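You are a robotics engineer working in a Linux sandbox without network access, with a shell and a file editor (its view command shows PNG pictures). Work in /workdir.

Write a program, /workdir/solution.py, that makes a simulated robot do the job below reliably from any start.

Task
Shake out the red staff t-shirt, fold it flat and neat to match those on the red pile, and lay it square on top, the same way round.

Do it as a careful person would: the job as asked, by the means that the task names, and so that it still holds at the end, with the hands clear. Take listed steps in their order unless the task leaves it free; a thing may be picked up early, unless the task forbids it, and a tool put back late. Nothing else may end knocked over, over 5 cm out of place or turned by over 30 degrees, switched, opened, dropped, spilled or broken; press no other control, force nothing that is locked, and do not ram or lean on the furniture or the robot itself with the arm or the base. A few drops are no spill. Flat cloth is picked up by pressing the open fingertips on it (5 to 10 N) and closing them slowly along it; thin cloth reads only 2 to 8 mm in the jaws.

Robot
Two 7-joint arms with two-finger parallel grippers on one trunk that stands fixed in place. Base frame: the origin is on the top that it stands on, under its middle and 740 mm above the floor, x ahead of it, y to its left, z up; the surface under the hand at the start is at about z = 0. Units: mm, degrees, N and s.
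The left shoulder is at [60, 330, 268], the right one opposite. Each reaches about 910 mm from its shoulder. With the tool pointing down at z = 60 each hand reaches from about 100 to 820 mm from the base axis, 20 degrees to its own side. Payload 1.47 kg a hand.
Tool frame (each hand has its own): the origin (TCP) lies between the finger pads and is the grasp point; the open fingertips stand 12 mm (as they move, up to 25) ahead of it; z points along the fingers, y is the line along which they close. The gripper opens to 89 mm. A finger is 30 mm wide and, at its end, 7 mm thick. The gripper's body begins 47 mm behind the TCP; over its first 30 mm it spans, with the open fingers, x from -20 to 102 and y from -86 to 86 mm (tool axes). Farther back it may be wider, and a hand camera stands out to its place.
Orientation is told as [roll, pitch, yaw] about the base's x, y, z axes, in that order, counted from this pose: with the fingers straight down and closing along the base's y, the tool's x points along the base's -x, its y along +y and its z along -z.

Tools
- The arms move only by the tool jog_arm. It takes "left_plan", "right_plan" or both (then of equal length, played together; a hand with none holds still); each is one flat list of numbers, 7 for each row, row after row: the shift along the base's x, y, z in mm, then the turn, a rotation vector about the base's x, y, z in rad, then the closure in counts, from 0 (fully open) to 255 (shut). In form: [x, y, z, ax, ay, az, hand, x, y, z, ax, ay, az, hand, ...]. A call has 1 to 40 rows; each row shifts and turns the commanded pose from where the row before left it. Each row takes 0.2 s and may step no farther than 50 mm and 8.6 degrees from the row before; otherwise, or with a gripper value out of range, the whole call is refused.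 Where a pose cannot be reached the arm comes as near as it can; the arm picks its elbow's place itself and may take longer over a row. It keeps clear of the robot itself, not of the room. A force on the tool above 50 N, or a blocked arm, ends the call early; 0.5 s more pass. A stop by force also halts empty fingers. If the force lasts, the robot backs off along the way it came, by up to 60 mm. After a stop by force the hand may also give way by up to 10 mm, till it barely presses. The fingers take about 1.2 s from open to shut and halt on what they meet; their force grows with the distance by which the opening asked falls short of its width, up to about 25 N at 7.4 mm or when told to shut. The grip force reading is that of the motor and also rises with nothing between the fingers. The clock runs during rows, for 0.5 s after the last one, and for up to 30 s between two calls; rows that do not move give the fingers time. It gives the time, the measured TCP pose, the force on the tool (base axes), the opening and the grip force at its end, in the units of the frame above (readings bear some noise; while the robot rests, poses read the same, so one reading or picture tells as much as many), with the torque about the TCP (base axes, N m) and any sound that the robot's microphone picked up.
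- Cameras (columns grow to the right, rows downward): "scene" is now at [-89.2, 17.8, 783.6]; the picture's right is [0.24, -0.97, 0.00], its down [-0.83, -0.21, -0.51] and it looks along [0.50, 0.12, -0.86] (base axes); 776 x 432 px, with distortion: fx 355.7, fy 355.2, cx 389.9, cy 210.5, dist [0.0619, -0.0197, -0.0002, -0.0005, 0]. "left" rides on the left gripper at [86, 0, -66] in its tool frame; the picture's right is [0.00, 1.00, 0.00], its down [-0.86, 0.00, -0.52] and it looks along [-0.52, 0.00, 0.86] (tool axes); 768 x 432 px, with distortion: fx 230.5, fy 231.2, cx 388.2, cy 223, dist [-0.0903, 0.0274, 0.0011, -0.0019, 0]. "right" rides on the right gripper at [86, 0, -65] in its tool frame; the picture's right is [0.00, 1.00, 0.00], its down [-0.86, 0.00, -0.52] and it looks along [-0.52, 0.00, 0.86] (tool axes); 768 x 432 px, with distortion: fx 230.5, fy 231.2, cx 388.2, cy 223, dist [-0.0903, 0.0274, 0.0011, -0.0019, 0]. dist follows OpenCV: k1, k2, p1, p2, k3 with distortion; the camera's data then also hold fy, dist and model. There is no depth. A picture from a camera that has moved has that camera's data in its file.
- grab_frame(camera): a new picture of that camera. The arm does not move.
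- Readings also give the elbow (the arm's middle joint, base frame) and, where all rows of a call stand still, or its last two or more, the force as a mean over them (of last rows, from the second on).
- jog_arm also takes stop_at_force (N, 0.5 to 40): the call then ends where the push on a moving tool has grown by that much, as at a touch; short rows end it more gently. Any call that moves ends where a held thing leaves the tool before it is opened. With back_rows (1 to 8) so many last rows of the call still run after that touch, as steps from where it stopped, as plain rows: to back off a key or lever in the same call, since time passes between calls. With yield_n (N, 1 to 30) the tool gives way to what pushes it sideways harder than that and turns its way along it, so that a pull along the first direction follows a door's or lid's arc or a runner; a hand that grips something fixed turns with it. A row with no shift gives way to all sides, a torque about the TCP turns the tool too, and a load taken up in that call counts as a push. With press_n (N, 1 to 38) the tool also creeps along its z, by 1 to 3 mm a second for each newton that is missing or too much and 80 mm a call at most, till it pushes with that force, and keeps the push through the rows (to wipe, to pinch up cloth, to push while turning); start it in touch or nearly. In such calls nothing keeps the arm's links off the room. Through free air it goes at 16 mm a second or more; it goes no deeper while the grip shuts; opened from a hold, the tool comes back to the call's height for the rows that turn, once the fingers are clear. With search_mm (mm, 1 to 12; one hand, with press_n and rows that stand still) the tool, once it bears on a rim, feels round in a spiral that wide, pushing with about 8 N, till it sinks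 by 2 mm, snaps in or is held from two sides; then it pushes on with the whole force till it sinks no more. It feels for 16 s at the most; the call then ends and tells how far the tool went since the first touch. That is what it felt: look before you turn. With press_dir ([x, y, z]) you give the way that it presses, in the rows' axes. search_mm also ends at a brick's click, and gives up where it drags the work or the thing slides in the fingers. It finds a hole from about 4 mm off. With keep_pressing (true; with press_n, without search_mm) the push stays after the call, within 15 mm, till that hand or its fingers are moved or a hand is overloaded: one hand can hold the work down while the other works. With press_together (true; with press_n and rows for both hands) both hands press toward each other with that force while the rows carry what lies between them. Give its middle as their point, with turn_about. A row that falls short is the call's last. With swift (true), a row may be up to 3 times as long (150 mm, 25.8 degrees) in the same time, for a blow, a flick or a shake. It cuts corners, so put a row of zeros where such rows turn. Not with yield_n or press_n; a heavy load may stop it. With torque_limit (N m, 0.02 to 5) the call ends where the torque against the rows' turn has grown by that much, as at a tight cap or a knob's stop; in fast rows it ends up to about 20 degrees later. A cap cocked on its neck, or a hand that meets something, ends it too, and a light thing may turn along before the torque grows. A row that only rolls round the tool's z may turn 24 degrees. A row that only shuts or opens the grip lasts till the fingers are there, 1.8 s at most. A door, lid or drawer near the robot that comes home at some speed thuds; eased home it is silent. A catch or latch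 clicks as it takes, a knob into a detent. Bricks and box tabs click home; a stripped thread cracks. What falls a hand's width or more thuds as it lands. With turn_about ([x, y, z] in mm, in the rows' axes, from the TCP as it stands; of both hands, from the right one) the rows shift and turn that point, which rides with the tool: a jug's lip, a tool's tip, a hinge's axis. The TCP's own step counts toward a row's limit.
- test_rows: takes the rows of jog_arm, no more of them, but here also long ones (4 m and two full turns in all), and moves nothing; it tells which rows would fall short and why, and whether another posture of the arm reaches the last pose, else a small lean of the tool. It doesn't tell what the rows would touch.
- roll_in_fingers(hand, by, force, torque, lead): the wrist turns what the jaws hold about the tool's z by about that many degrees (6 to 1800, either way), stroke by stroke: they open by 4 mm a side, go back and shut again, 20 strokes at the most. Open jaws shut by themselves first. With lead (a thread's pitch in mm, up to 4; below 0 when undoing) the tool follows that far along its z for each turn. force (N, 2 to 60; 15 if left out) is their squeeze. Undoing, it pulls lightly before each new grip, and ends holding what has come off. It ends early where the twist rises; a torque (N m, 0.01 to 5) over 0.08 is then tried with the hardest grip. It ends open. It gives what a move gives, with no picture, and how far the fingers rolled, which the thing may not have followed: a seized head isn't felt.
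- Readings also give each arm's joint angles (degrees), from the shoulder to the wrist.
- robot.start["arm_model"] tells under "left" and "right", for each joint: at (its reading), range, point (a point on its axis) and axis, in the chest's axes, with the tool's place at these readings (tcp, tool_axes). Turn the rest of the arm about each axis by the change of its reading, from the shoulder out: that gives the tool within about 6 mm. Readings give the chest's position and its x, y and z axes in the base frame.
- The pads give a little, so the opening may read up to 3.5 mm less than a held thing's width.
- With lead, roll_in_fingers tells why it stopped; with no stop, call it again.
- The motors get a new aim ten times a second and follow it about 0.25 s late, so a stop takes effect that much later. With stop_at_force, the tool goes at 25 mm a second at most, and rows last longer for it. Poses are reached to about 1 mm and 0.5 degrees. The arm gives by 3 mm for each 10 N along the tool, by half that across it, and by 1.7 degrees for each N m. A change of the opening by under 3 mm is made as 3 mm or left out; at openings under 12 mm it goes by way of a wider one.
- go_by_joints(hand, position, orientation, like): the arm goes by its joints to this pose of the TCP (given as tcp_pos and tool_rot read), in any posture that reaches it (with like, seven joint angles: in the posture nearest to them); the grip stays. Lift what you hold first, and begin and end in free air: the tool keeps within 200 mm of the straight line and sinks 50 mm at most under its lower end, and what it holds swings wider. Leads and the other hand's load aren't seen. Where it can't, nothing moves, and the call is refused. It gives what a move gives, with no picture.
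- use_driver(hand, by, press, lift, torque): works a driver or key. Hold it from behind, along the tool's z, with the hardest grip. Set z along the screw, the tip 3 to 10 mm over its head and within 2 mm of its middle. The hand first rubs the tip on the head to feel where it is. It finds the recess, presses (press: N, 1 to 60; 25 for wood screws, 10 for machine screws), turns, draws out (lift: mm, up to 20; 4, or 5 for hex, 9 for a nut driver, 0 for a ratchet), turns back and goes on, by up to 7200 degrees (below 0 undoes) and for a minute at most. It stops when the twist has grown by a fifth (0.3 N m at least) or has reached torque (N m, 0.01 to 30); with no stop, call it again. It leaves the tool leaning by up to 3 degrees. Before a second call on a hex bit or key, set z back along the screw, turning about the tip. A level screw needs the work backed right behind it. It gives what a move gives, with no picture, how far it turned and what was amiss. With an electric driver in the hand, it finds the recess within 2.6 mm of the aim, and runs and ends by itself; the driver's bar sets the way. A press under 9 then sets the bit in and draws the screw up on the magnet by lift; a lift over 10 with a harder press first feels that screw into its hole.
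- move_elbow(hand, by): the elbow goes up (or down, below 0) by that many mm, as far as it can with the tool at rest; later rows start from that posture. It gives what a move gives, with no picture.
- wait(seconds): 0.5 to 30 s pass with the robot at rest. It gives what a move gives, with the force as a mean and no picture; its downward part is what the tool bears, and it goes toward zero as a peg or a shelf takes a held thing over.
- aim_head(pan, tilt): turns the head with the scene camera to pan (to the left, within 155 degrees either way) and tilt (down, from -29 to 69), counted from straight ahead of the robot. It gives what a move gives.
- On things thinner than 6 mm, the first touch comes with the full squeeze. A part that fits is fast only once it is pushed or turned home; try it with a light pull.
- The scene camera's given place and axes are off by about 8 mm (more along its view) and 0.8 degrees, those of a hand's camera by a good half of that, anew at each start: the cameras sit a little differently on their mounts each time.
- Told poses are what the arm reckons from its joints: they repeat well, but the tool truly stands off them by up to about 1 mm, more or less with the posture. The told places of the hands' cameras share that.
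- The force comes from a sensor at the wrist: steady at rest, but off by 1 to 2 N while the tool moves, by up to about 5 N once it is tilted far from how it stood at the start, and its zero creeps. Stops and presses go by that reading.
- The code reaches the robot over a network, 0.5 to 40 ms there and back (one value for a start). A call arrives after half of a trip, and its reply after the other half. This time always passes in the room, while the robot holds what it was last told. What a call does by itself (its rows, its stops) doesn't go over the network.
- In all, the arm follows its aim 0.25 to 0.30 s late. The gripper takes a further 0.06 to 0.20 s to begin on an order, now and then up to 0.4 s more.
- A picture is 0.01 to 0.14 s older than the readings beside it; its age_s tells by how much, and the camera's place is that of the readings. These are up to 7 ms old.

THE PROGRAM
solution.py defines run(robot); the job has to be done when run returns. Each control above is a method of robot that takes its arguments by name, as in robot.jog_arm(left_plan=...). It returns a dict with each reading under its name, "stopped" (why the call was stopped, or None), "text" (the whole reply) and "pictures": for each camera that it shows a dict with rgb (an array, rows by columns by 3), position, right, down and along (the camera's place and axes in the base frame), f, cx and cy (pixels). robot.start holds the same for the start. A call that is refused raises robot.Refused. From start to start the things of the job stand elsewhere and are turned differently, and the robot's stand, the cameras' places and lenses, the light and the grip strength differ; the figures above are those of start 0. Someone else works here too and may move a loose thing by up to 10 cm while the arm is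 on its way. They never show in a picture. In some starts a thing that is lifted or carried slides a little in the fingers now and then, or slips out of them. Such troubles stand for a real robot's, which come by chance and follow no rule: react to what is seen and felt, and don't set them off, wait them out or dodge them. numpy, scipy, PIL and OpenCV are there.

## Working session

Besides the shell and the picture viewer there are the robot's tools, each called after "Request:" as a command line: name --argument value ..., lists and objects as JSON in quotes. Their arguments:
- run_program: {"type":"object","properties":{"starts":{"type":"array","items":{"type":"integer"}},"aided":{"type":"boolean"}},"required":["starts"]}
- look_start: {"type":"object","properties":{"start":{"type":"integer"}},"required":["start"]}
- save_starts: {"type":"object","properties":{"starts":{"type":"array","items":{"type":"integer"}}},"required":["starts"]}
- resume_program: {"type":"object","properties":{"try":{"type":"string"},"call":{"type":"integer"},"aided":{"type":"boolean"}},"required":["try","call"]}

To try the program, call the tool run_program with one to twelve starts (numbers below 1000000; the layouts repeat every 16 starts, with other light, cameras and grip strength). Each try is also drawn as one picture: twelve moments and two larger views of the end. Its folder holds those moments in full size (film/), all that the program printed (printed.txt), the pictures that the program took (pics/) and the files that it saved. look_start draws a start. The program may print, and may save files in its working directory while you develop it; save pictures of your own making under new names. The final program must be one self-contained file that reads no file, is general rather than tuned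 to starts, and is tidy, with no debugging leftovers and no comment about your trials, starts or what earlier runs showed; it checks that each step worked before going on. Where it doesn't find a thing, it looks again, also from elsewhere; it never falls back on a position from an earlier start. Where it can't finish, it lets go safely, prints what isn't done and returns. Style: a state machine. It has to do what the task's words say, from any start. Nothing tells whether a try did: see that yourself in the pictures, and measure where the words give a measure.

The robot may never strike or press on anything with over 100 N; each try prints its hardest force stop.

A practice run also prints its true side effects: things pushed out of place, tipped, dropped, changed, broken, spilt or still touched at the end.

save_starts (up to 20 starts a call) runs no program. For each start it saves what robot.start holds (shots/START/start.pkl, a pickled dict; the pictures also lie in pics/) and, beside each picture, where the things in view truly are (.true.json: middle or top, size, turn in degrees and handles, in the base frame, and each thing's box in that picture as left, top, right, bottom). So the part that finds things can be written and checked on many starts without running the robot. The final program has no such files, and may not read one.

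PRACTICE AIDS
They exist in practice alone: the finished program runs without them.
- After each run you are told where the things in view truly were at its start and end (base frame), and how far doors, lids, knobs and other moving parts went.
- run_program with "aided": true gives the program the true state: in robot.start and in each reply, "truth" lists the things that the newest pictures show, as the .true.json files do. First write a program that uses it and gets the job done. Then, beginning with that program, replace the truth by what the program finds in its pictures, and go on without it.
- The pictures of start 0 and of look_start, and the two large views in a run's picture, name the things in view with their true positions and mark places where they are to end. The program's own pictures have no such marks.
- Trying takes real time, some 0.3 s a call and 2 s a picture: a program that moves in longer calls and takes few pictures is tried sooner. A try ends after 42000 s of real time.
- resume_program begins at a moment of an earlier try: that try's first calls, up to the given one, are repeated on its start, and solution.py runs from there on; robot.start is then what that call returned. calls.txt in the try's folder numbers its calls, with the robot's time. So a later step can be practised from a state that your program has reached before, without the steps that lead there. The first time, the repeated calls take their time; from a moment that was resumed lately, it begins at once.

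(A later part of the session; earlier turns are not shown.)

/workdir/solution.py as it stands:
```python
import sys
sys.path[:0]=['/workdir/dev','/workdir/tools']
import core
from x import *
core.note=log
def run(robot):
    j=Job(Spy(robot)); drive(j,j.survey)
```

View /workdir/viz/a.png

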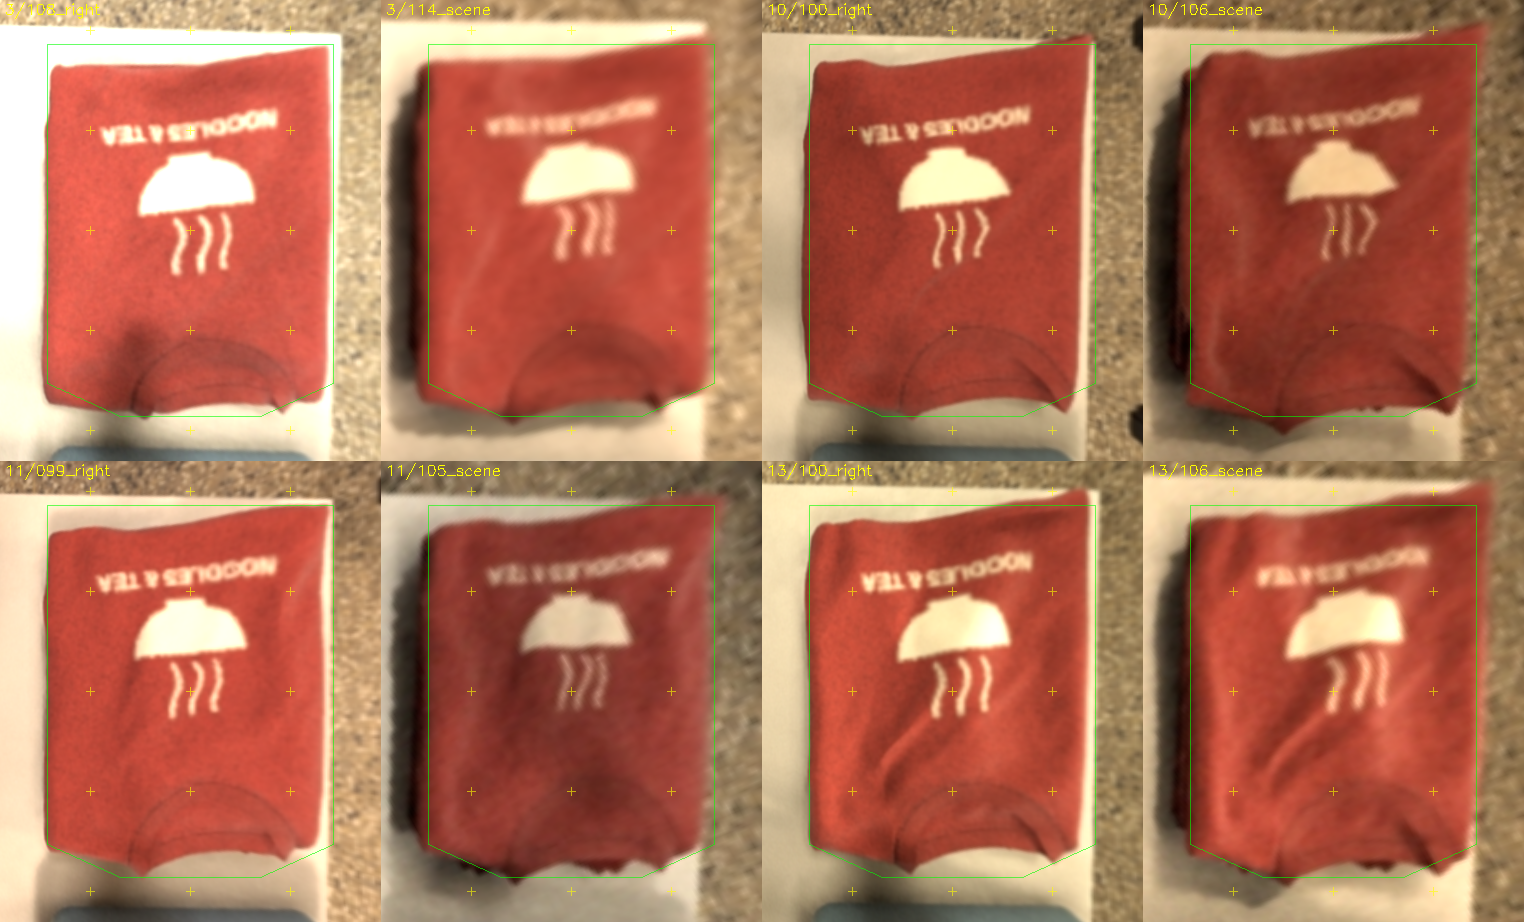

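View /workdir/viz/b.png

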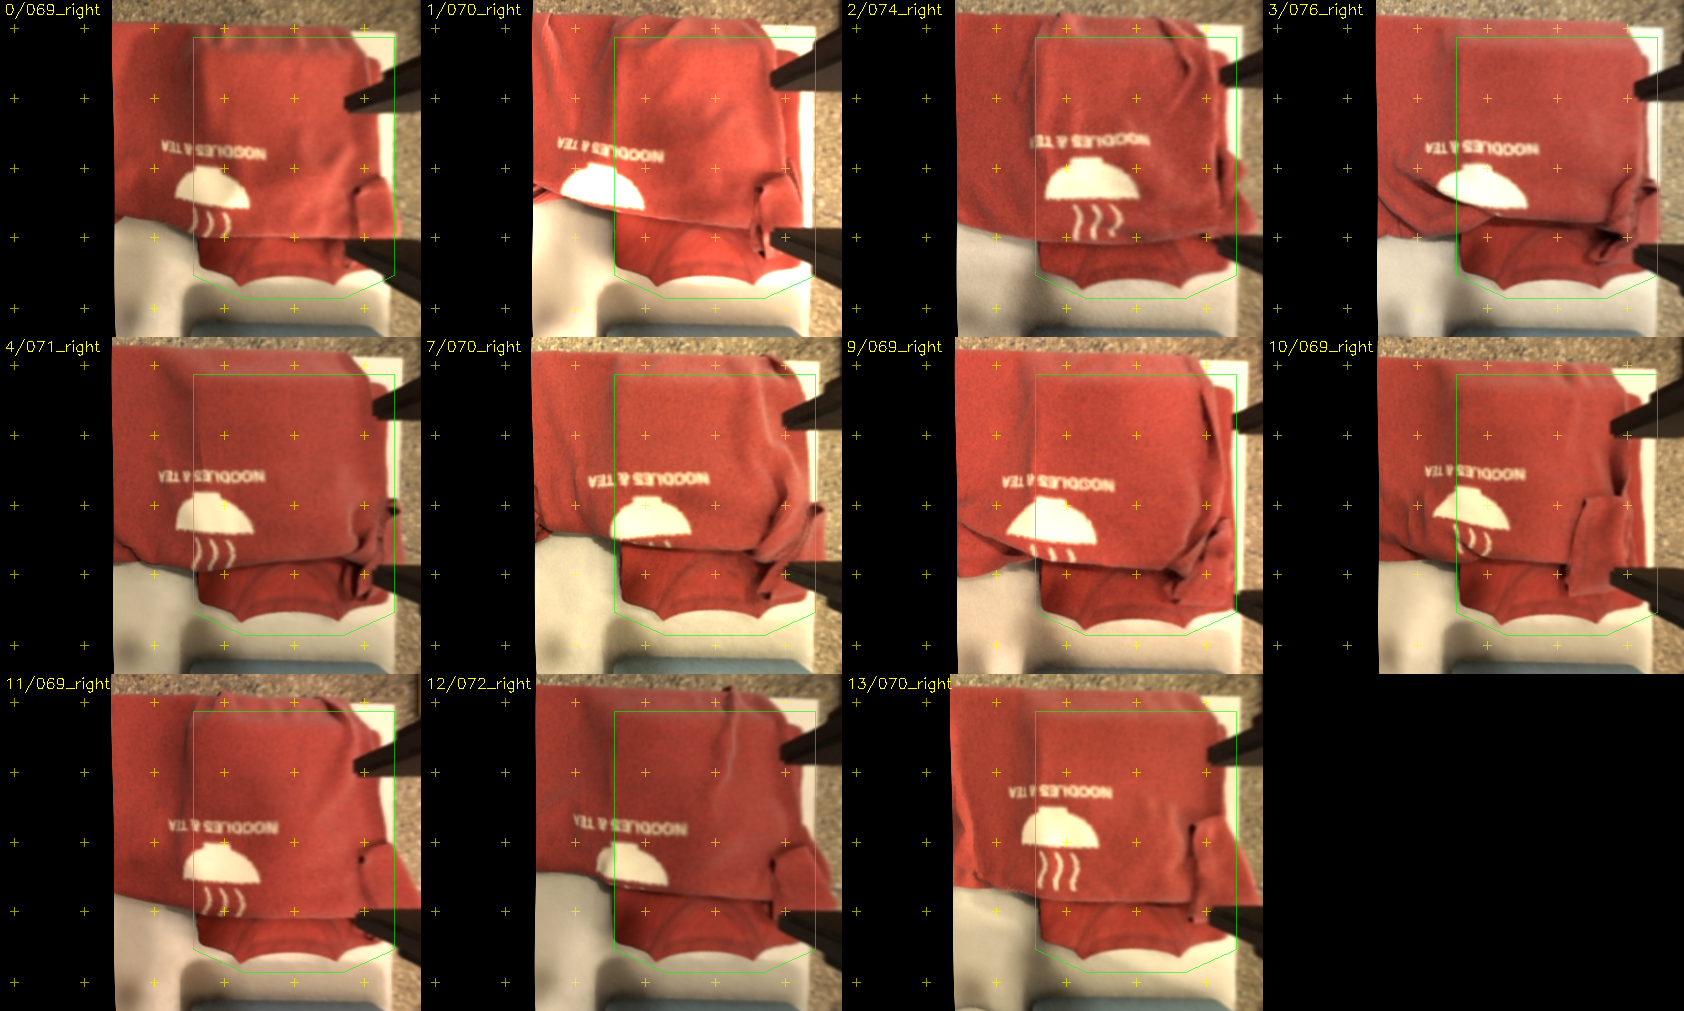

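```bash
cd /workdir; ls -l --time-style=full-iso runs/022_start10/solution.py runs/022_start3/log.txt runs/022_start0/log.txt | cut -c30-; python tools/sheet.py viz/a.png 4 raw 0.75 130,0,660,432 022 all shake_out:scene:0; sed -n '/== first_corner/,/== spread/p' runs/022_start10/log.txt | cut -c1-215
```

```text
2 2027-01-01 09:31:18.153029523 +0000 runs/022_start0/log.txt
7 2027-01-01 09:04:25.411227441 +0000 runs/022_start10/solution.py
4 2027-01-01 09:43:30.505060413 +0000 runs/022_start3/log.txt
(972, 1592, 3)
== first_corner
jog t=37.2 L[259, 399, 149][-50, -8, 3] F[-1.4, -0.7, 1.2] w60.8 R[289, 40, 800][63, -42, -26] F[-0.4, -0.1, -0.3] w3.8 
  pic left own [[368, -11, 270], [346, 106, 200], [270, 104, 376], [339, -17, 565]] neck [353, 66, 698] top 808.0 corners [[235, 148, 400], [209, 29, 441], [372, -15, 632], [371, 101, 602]]
hang [384.  55. 209.] 593
jog t=41.3 L[280, 350, 250][0, 0, 0] F[0.3, 0.1, -0.2] w60.8 R[472, -191, 383][7, -7, -1] F[-0.2, 0.3, -0.4] w3.8 
  pic scene own [[343, -16, 2], [292, 120, 17], [314, -53, 32], [483, -246, 124]] neck [487, -170, 252] top 374.0 corners [[226, -19, 10], [483, -246, 124], [546, -208, 254], [304, 139, 10]]
trailing [294. 123.   5.] -71
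jog t=43.1 L[307, 108, 125][0, 0, -35] F[0.3, -0.4, 0.0] w60.8 R[472, -191, 383][7, -7, -1] F[-0.3, -0.1, -0.6] w3.8 
  pic left own [[343, -16, 2], [292, 120, 17], [314, -53, 32], [486, -245, 124]] neck [487, -170, 252] top 375.0 corners [[226, -19, 10], [486, -245, 124], [545, -219, 246], [304, 139, 10]]
tip [294. 121.   5.] -72
jog t=44.5 L[300, 100, 27][0, 0, -35] F[-0.1, 0.1, 0.0] w60.8 R[472, -191, 383][7, -7, -1] F[-0.3, -0.2, -0.5] w3.8 
jog t=45.8 L[300, 100, 23][0, 0, -35] F[-2.5, 2.4, 10.1] w62.1 R[472, -190, 383][7, -7, -1] F[-0.4, 0.0, -0.6] w3.8 
jog t=48.3 L[302, 99, 27][0, 0, -35] F[-0.1, -0.4, 6.4] w6.1 R[472, -190, 383][7, -7, -1] F[-0.3, 0.0, -0.6] w3.8 
jog t=50.1 L[298, 102, 248][0, 0, -35] F[0.1, -0.1, 0.0] w6.1 R[399, -220, 480][7, -7, -1] F[0.2, 0.4, -0.6] w3.8 
== second_corner
jog t=52.5 L[439, 248, 618][-4, -21, 0] F[-0.3, -0.8, 0.2] w6.1 R[439, -245, 670][8, -33, -2] F[0.1, 0.6, -0.2] w3.8 
jog t=53.3 L[439, 255, 618][-5, -21, 0] F[-0.2, -0.6, 0.3] w6.1 R[439, -252, 670][8, -33, -2] F[0.2, 0.8, -0.4] w3.8 
jog t=54.0 L[439, 262, 616][-4, -21, 0] F[0.0, -1.0, 0.0] w6.1 R[439, -258, 671][8, -33, -2] F[-0.2, 1.3, -0.3] w3.8 
jog t=54.7 L[439, 269, 616][-4, -21, 0] F[-0.1, -1.4, 0.3] w6.1 R[440, -266, 672][8, -33, -2] F[0.2, 1.5, -0.2] w3.8 
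jog t=55.5 L[439, 276, 615][-5, -21, 1] F[-0.4, -1.6, 0.2] w6.1 R[440, -272, 673][8, -33, -2] F[0.0, 1.9, -0.3] w3.8 
jog t=56.2 L[439, 282, 614][-5, -21, 1] F[-0.2, -2.7, 0.4] w6.1 R[440, -280, 674][8, -33, -2] F[-0.1, 2.7, -0.2] w3.8 
aim t=57.4 L[439, 282, 614][-5, -21, 1] F[-0.3, -2.6, 0.3] w6.1 R[440, -280, 674][8, -33, -2] F[0.0, 2.8, -0.2] w3.8 
  pic scene own [[449, 73, 262], [428, 283, 598], [423, 106, 509], [446, -334, 426]] neck [472, -194, 576] top 673.0 corners [[423, 282, 587], [446, -334, 426], [513, -322, 548], [477, 280, 601]]
curtain 548 [425.  71. 295.] 294 depth 321
jog t=62.1 L[519, 212, 120][0, 0, 0] F[-0.1, -1.9, -0.2] w6.1 R[518, -336, 172][0, 0, 0] F[0.4, 2.1, -0.3] w3.8 
aim t=63.4 L[518, 212, 120][0, 0, 0] F[-0.2, -1.7, -0.4] w6.1 R[519, -336, 172][0, 0, 0] F[-0.1, 1.7, -0.3] w3.8 
  pic scene own [[226, 36, 2], [503, 214, 109], [453, 46, 32], [368, -435, 7]] neck [510, -259, 65] top 163.0 corners [[226, 36, 2], [344, -419, 5], [543, -365, 110], [554, 208, 104]]
trailing [237.  35.   5.] -20
jog t=66.3 L[518, 212, 120][0, 0, 0] F[0.2, -0.3, -0.3] w6.1 R[467, -225, 268][0, 0, 0] F[-0.2, 0.0, 0.4] w67.2 
jog t=69.2 L[518, 212, 120][0, 0, 0] F[0.2, -0.4, -0.5] w6.1 R[255, 25, 125][0, 0, -25] F[0.1, -0.1, 0.2] w61.1 
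  pic right own [[223, 36, 2], [502, 214, 109], [454, 60, 17], [396, -416, 45]] neck [526, -218, 41] top 127.0 corners [[223, 36, 2], [377, -425, 16], [547, -307, 58], [555, 212, 103]]
tip [230.  35.   5.] -17
jog t=71.2 L[518, 212, 120][0, 0, 0] F[0.2, -0.4, -0.3] w6.1 R[250, 28, 28][0, 0, -17] F[0.1, -0.2, 0.6] w61.4 
jog t=72.5 L[518, 212, 120][0, 0, 0] F[-0.1, -0.3, -0.1] w6.1 R[250, 29, 23][0, 0, -17] F[-0.6, -0.7, 4.8] w61.4 
jog t=75.6 L[518, 212, 120][0, 0, 0] F[0.2, -0.2, -0.2] w6.1 R[251, 30, 27][0, 0, -17] F[0.3, 0.6, 6.1] w4.5 
== shake_out
jog t=79.5 L[326, 176, 759][-53, -17, 77] F[-0.4, -5.3, 1.5] w5.1 R[329, -178, 758][53, -17, -78] F[-0.2, 5.5, 0.0] w4.5 
jog t=82.0 L[327, 176, 760][-53, -16, 77] F[-0.5, -4.7, 1.2] w5.1 R[329, -178, 759][53, -17, -78] F[-0.6, 5.2, 0.2] w4.5 
aim t=83.3 L[327, 175, 760][-53, -16, 77] F[-0.4, -5.1, 1.0] w5.1 R[329, -178, 759][53, -17, -78] F[-0.4, 5.1, 0.2] w4.5 
  pic scene own [[335, -145, 745], [331, 159, 747], [374, 216, 265], [329, -193, 240]] neck [369, -12, 151] top 772.0 corners [[346, 206, 754], [345, -265, 232], [368, -261, 221], [443, 232, 263]]
open 356 1.0 True
== spread
```

View /workdir/viz/a.png

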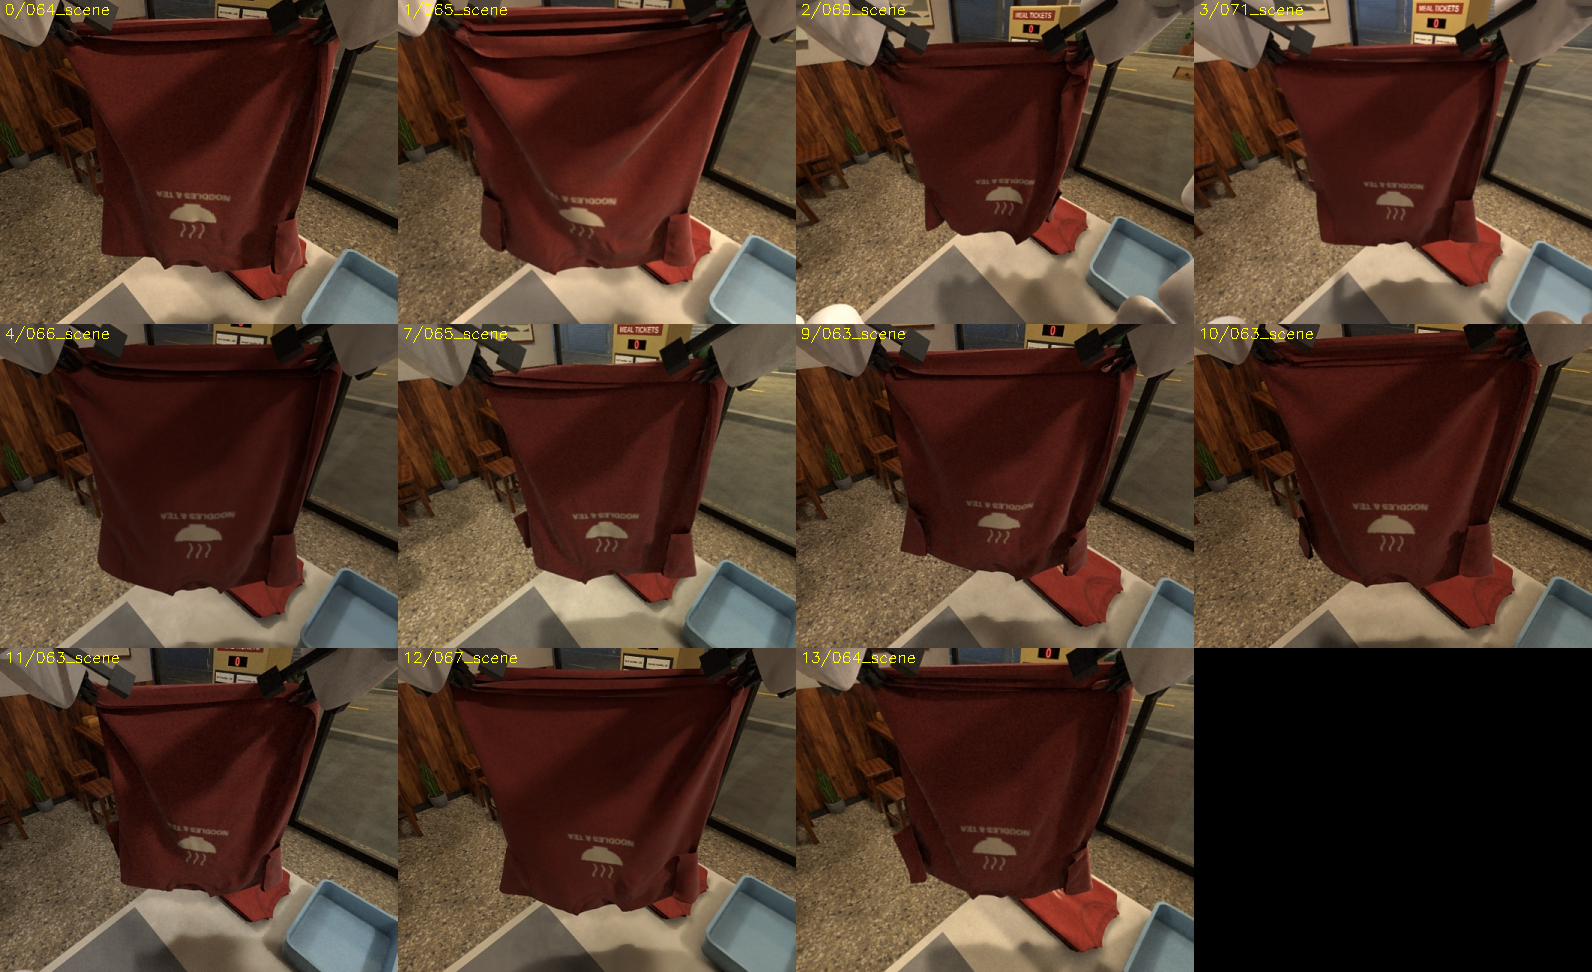

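```bash
cd /workdir; python tools/sheet.py viz/a.png 4 39 0.8 230,280,90 022 3,10,11,13 fold_sides:right:0; python tools/sheet.py viz/b.png 4 raw 0.6 0,0,768,432 022 3,10,11,13 fold_sides:right:1; python tools/sheet.py viz/c.png 4 raw 0.6 0,0,768,432 022 3,10,11,13 fold_sides:scene:0;  python tools/sheet.py viz/d.png 4 raw 0.6 0,0,768,432 022 6 first_corner:left:0 first_corner:scene:0 second_corner:scene:0 second_corner:scene:1; python - <<'E'
import cv2,numpy as np
ims=[cv2.imread(f'/workdir/viz/{n}.png') for n in 'abcd']; W=max(i.shape[1] for i in ims)
cv2.imwrite('/workdir/viz/a.png',np.vstack([np.pad(i,((0,0),(0,W-i.shape[1]),(0,0))) for i in ims]))
E
sed -n '/== fold_in_half/,$p' runs/022_start11/log.txt | cut -c1-215; sed -n '/== grab/,/^curtain/p' runs/022_start6/log.txt | cut -c1-190
```

```text
(369, 1796, 3)
(259, 1844, 3)
(259, 1844, 3)
(259, 1844, 3)
== fold_in_half
jog t=97.0 L[306, 190, 204][0, 0, 116] F[-0.4, -0.2, 0.1] w54.3 R[479, -130, 297][0, 0, -44] F[0.0, -0.7, -0.2] w54.0 
  pic right own [[770, -34, -152], [499, 197, -175], [249, -14, 1], [541, -338, 40]] neck [507, -111, 41] top 70.0 corners [[210, -9, 16], [591, -378, 51], [779, -83, -12], [507, 204, -146]]
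spread logo 37 104 slant -5.0
jog t=99.5 L[395, 98, 26][0, 0, 136] F[0.2, 0.1, 1.8] w50.4 R[664, -210, 64][0, 0, -43] F[-1.3, -0.8, 6.5] w51.2 
jog t=100.8 L[395, 98, 25][0, 0, 136] F[-1.3, 0.8, 6.3] w50.8 R[664, -209, 64][0, 0, -44] F[-0.1, -0.6, 6.1] w50.8 
jog t=106.5 L[396, 98, 27][0, 0, 136] F[0.1, 0.2, 6.1] w4.8 R[664, -208, 66][0, 0, -44] F[1.4, 0.5, 6.0] w4.4 
jog t=109.3 L[274, -17, 458][0, 0, 136] F[0.3, -0.1, -0.8] w4.8 R[561, -296, 458][3, -2, -44] F[-0.3, -0.3, -1.0] w4.4 
jog t=110.1 L[264, -6, 458][0, 0, 136] F[0.4, 0.0, -0.5] w4.8 R[571, -308, 457][4, -4, -44] F[0.0, -0.2, -1.3] w4.4 
jog t=110.8 L[259, -2, 457][0, 0, 136] F[0.5, -0.4, -0.5] w4.8 R[577, -312, 457][4, -4, -44] F[0.0, 0.6, -1.1] w4.4 
jog t=112.4 L[255, 3, 458][0, 0, 136] F[0.7, -0.9, -0.4] w4.8 R[581, -317, 458][4, -4, -44] F[-0.6, 1.0, -0.9] w4.4 
jog t=113.1 L[250, 8, 458][0, 0, 136] F[1.5, -1.8, -0.2] w4.8 R[586, -321, 458][4, -4, -44] F[-1.7, 1.9, -0.7] w4.4 
half 232
jog t=118.2 L[408, 167, 39][0, 0, 136] F[0.6, -1.5, 0.4] w4.8 R[738, -157, 75][6, -4, -44] F[-2.2, 0.4, 1.1] w4.4 
jog t=121.2 L[429, 189, 138][0, 0, 136] F[-0.2, -0.3, 0.2] w46.8 R[759, -136, 173][6, -4, -44] F[-0.1, 0.1, -0.1] w47.6 
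== fold_sides
jog t=124.1 L[308, 190, 203][0, 0, 136] F[-0.1, 0.1, 0.1] w46.8 R[437, -77, 297][0, 0, -44] F[-0.2, 0.2, 0.3] w47.6 
  pic right own [[521, -340, 43], [226, -7, 8], [208, 45, 18], [609, -324, 59]] neck [372, -243, 41] top 71.0 corners [[422, 170, 20], [196, 65, 12], [585, -355, 35], [754, -161, 47]]
sheet logo [-72. 100.] ends -180 139
jog t=127.6 L[476, 85, 31][0, 0, 46] F[-0.1, 0.0, 0.2] w59.5 R[307, -93, 32][0, 0, -134] F[-0.2, 0.1, 0.0] w59.5 
jog t=128.9 L[477, 85, 26][0, 0, 46] F[-0.7, 0.4, 4.3] w60.1 R[308, -92, 26][0, 0, -134] F[-1.4, -1.7, 7.6] w60.1 
jog t=131.7 L[478, 84, 30][0, 0, 46] F[0.3, -0.3, 6.8] w6.8 R[308, -91, 29][0, 1, -134] F[-0.3, -0.6, 6.2] w6.8 
jog t=135.3 L[473, 51, 584][-30, 0, 46] F[0.1, -0.2, 0.2] w6.4 R[308, -129, 586][22, 0, -134] F[0.4, -0.2, -0.7] w6.8 
  pic right own [[293, -131, 209], [301, -131, 465], [328, -89, 395], [393, -58, 83]] neck [277, -175, 416] top 585.0 corners [[481, 88, 499], [266, -200, 493], [294, -200, 496], [526, 53, 240]]
aim t=136.4 L[473, 50, 584][-30, 0, 46] F[0.1, 0.1, 0.7] w6.4 R[308, -129, 587][22, 0, -134] F[0.5, -0.2, -0.5] w6.8 
  pic scene own [[297, -139, 208], [303, -134, 465], [324, -86, 396], [418, -89, 82]] neck [279, -178, 416] top 586.0 corners [[482, 87, 499], [268, -202, 493], [295, -202, 498], [541, 37, 229]]
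jog t=143.4 L[530, -4, 74][-30, 0, 46] F[0.5, -0.5, 2.9] w5.2 R[362, -181, 74][30, 0, -134] F[1.3, -1.3, 1.1] w6.8 
jog t=146.1 L[494, 30, 133][-30, 0, 46] F[0.2, 0.1, 1.1] w36.4 R[326, -147, 134][30, 0, -134] F[0.3, -0.3, 0.3] w36.8 
== inspect
jog t=147.9 L[356, 199, 283][0, 0, 46] F[-0.3, 0.2, 0.0] w88.8 R[355, -94, 285][30, 0, -134] F[0.4, -0.3, -0.1] w88.8 
jog t=150.9 L[356, 198, 283][0, 0, 46] F[-0.3, -0.1, 0.0] w88.8 R[524, -171, 330][0, 0, -44] F[0.1, 0.1, -0.1] w88.8 
  pic right own [[489, -311, 41], [435, -258, 41], [502, -270, 49], [534, -195, 40]] neck [444, -334, 41] top 96.0 corners [[549, 21, 58], [323, -211, 50], [529, -398, 45], [750, -147, 79]]
jog t=153.8 L[356, 199, 283][0, 0, 46] F[-0.1, -0.1, 0.0] w88.8 R[586, -143, 268][0, 0, -134] F[-0.4, 0.2, 0.0] w88.8 
  pic right own [[489, -311, 41], [435, -258, 41], [502, -270, 49], [534, -195, 40]] neck [444, -334, 41] top 96.0 corners [[549, 21, 58], [323, -211, 50], [529, -398, 45], [750, -147, 79]]
jog t=158.0 L[279, 332, 376][0, 0, 0] F[-0.1, -0.5, 0.2] w88.8 R[329, -421, 377][0, 0, 0] F[-0.2, -0.1, 0.4] w88.8 
aim t=159.1 L[279, 332, 376][0, 0, 0] F[0.0, -0.2, 0.0] w88.8 R[330, -421, 377][0, 0, 0] F[-0.3, -0.1, 0.1] w88.8 
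  pic scene own [[489, -311, 41], [435, -258, 41], [502, -270, 49], [534, -195, 40]] neck [444, -334, 41] top 96.0 corners [[549, 21, 58], [323, -211, 50], [529, -398, 45], [750, -147, 79]]
== grab
  pic scene own [[366, -34, 2], [347, -2, 1], [406, 39, 30], [399, 26, 4]] neck [264, 101, 81] top 142.0 corners [[322, 177, 11], [185, 23, 72], [332, -83, 15], [419, 95, 5]]
jog t=31.5 L[279, 330, 380][0, 0, 0] F[-0.1, 0.0, 0.3] w88.7 R[304, 62, 298][0, 5, 0] F[-0.2, 0.0, -0.2] w88.7 
  pic right own [[366, -34, 2], [347, -2, 1], [406, 39, 30], [399, 26, 4]] neck [264, 101, 81] top 142.0 corners [[322, 177, 11], [185, 23, 72], [332, -83, 15], [419, 95, 5]]
heap [292.  55.  55.] [255.  98.  55.]
jog t=36.8 L[279, 330, 380][0, 0, 0] F[0.1, 0.1, 0.2] w88.7 R[255, 98, 96][0, 0, 0] F[-0.3, 0.1, 0.3] w8.5 
== first_corner
jog t=41.4 L[259, 400, 150][-50, -8, 4] F[-0.1, 1.5, -0.7] w60.8 R[290, 40, 798][63, -41, -27] F[0.1, -0.1, -1.7] w7.6 
  pic left own [[305, -11, 291], [379, 65, 336], [412, 21, 596], [393, 3, 599]] neck [316, 74, 779] top 820.0 corners [[228, 81, 720], [303, -20, 393], [437, 69, 647], [312, 141, 689]]
hang [276.  55. 272.] 530
jog t=45.4 L[279, 350, 250][0, 0, 0] F[0.2, 0.0, 0.0] w60.8 R[474, -190, 318][7, -7, -1] F[-0.5, 0.3, -1.0] w7.6 
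  pic scene own [[248, -1, 2], [362, 23, 3], [555, -201, 69], [549, -264, 93]] neck [474, -182, 269] top 321.0 corners [[218, -17, 16], [502, -283, 88], [563, -188, 93], [307, 67, 18]]
trailing [276.  51.   5.] -53
jog t=47.7 L[288, 36, 126][0, 0, -35] F[0.4, 0.0, 0.1] w60.8 R[473, -190, 318][7, -7, -1] F[-0.2, 0.0, -1.1] w7.6 
  pic left own [[248, -1, 2], [362, 23, 3], [538, -195, 66], [541, -253, 89]] neck [474, -182, 269] top 322.0 corners [[307, 67, 17], [218, -17, 16], [478, -269, 91], [560, -207, 193]]
tip [268.  45.   5.] -55
jog t=48.9 L[281, 26, 28][0, 0, -35] F[-0.2, 0.1, 0.7] w60.8 R[473, -190, 318][7, -7, -1] F[-0.2, 0.1, -1.1] w7.6 
jog t=50.3 L[281, 26, 25][0, 0, -35] F[-0.9, 0.6, 5.4] w61.2 R[473, -190, 318][7, -7, -1] F[-0.1, 0.2, -1.0] w7.6 
jog t=53.2 L[282, 25, 30][0, 0, -35] F[0.4, 0.9, 7.9] w10.4 R[473, -190, 318][7, -7, -1] F[-0.1, 0.2, -0.9] w7.6 
jog t=54.8 L[299, 102, 247][0, 0, -35] F[0.3, -0.3, -0.1] w10.4 R[400, -220, 479][7, -7, -1] F[-0.3, 0.3, -1.4] w7.6 
== second_corner
jog t=57.2 L[439, 216, 618][-7, -23, 1] F[0.6, -2.8, -0.8] w10.8 R[441, -211, 669][11, -32, -3] F[0.1, 2.2, -1.1] w7.6 
aim t=58.5 L[440, 216, 618][-7, -23, 1] F[0.6, -2.9, -1.2] w10.8 R[441, -211, 669][11, -32, -3] F[0.1, 2.5, -0.9] w7.6 
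  pic scene own [[442, 250, 529], [496, 213, 500], [533, -163, 435], [528, -231, 450]] neck [463, -192, 628] top 677.0 corners [[411, 218, 607], [402, -206, 630], [535, -235, 515], [502, 216
curtain 415 [425. 240. 555.] 498 depth 65
```

View /workdir/viz/a.png

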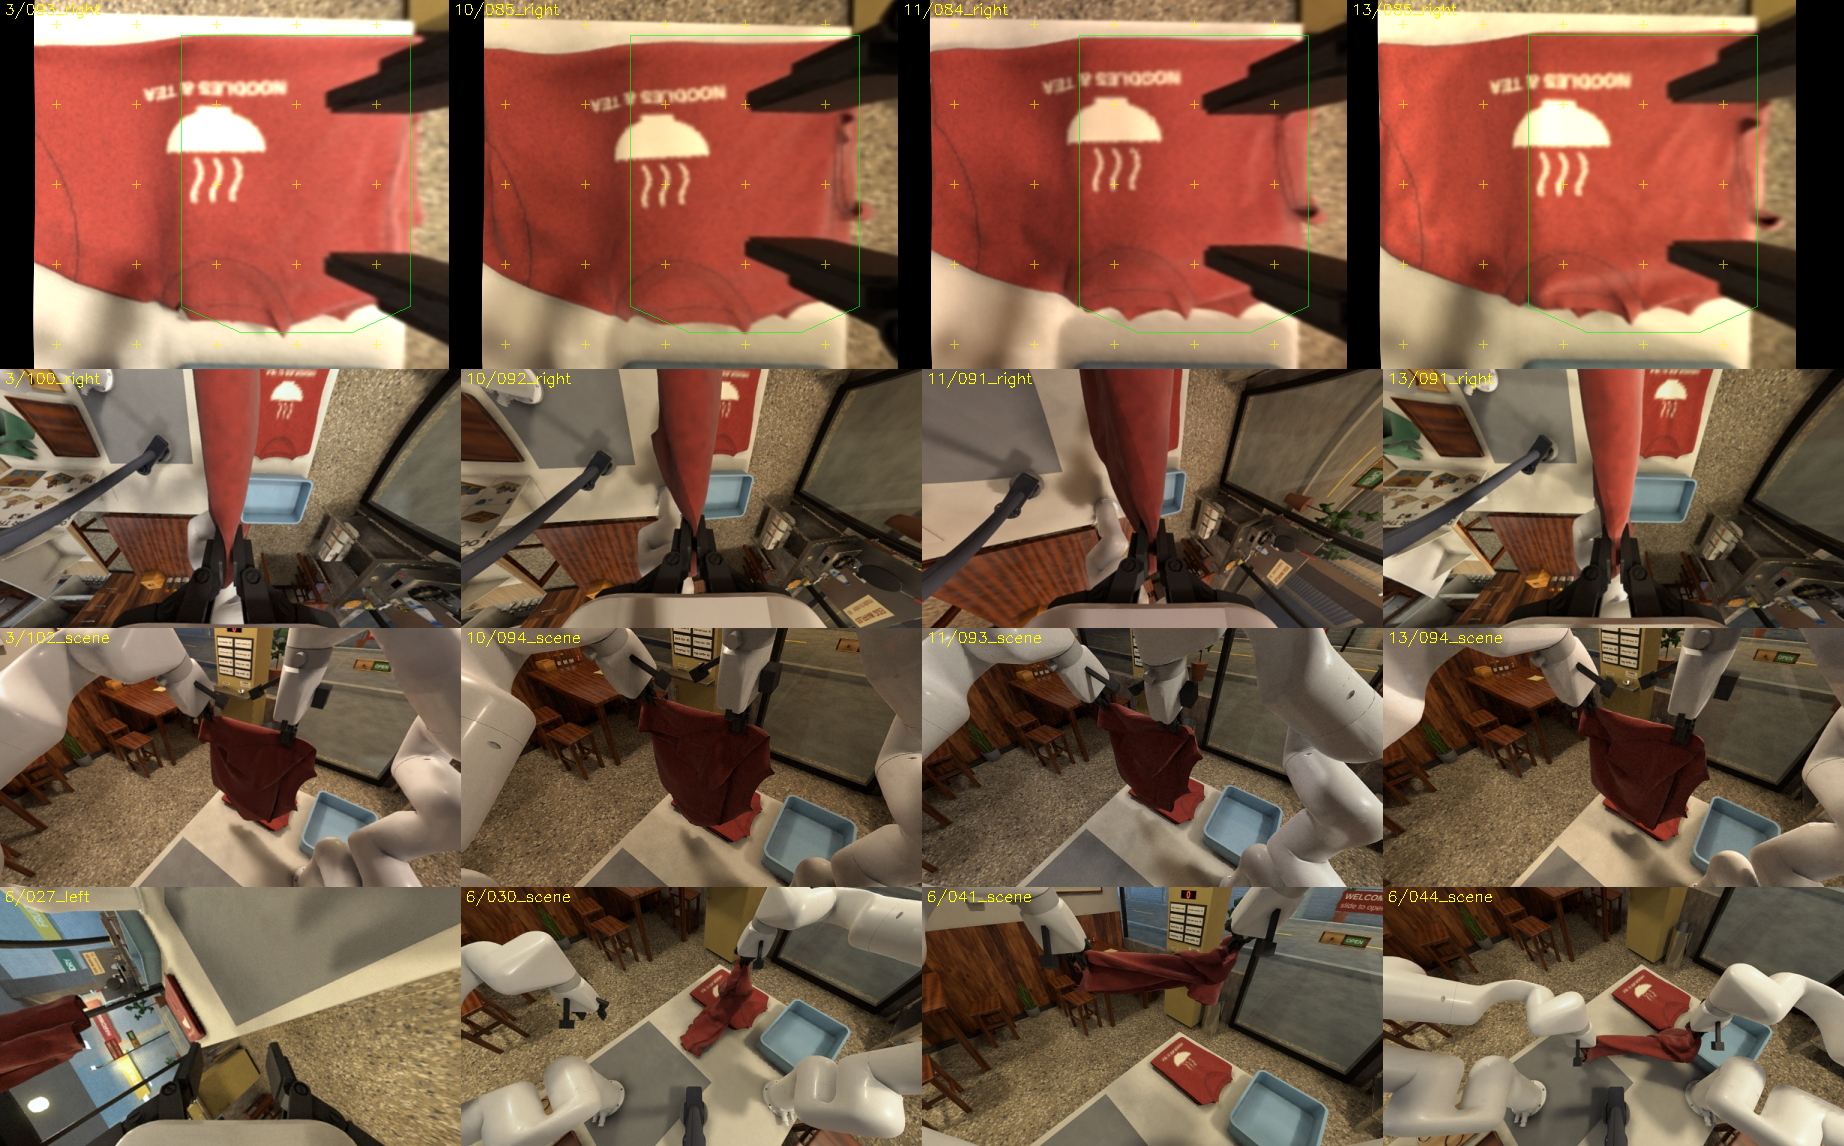

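```bash
cd /workdir && ls dev tools && wc -l dev/*.py
```

```text
dev:
__pycache__
arms.py
base.py
core.py
exp.py
job.py
mk.py
see.py
t1.py
t2.py
x.py

tools:
__pycache__
geo.py
k1.py
k2.py
kin.py
lg.sh
lib0.py
mont.py
orth.py
pv.py
sheet.py
  122 dev/arms.py
  147 dev/base.py
  724 dev/core.py
   31 dev/exp.py
  295 dev/job.py
    4 dev/mk.py
  160 dev/see.py
   18 dev/t1.py
   11 dev/t2.py
   49 dev/x.py
 1561 total
```

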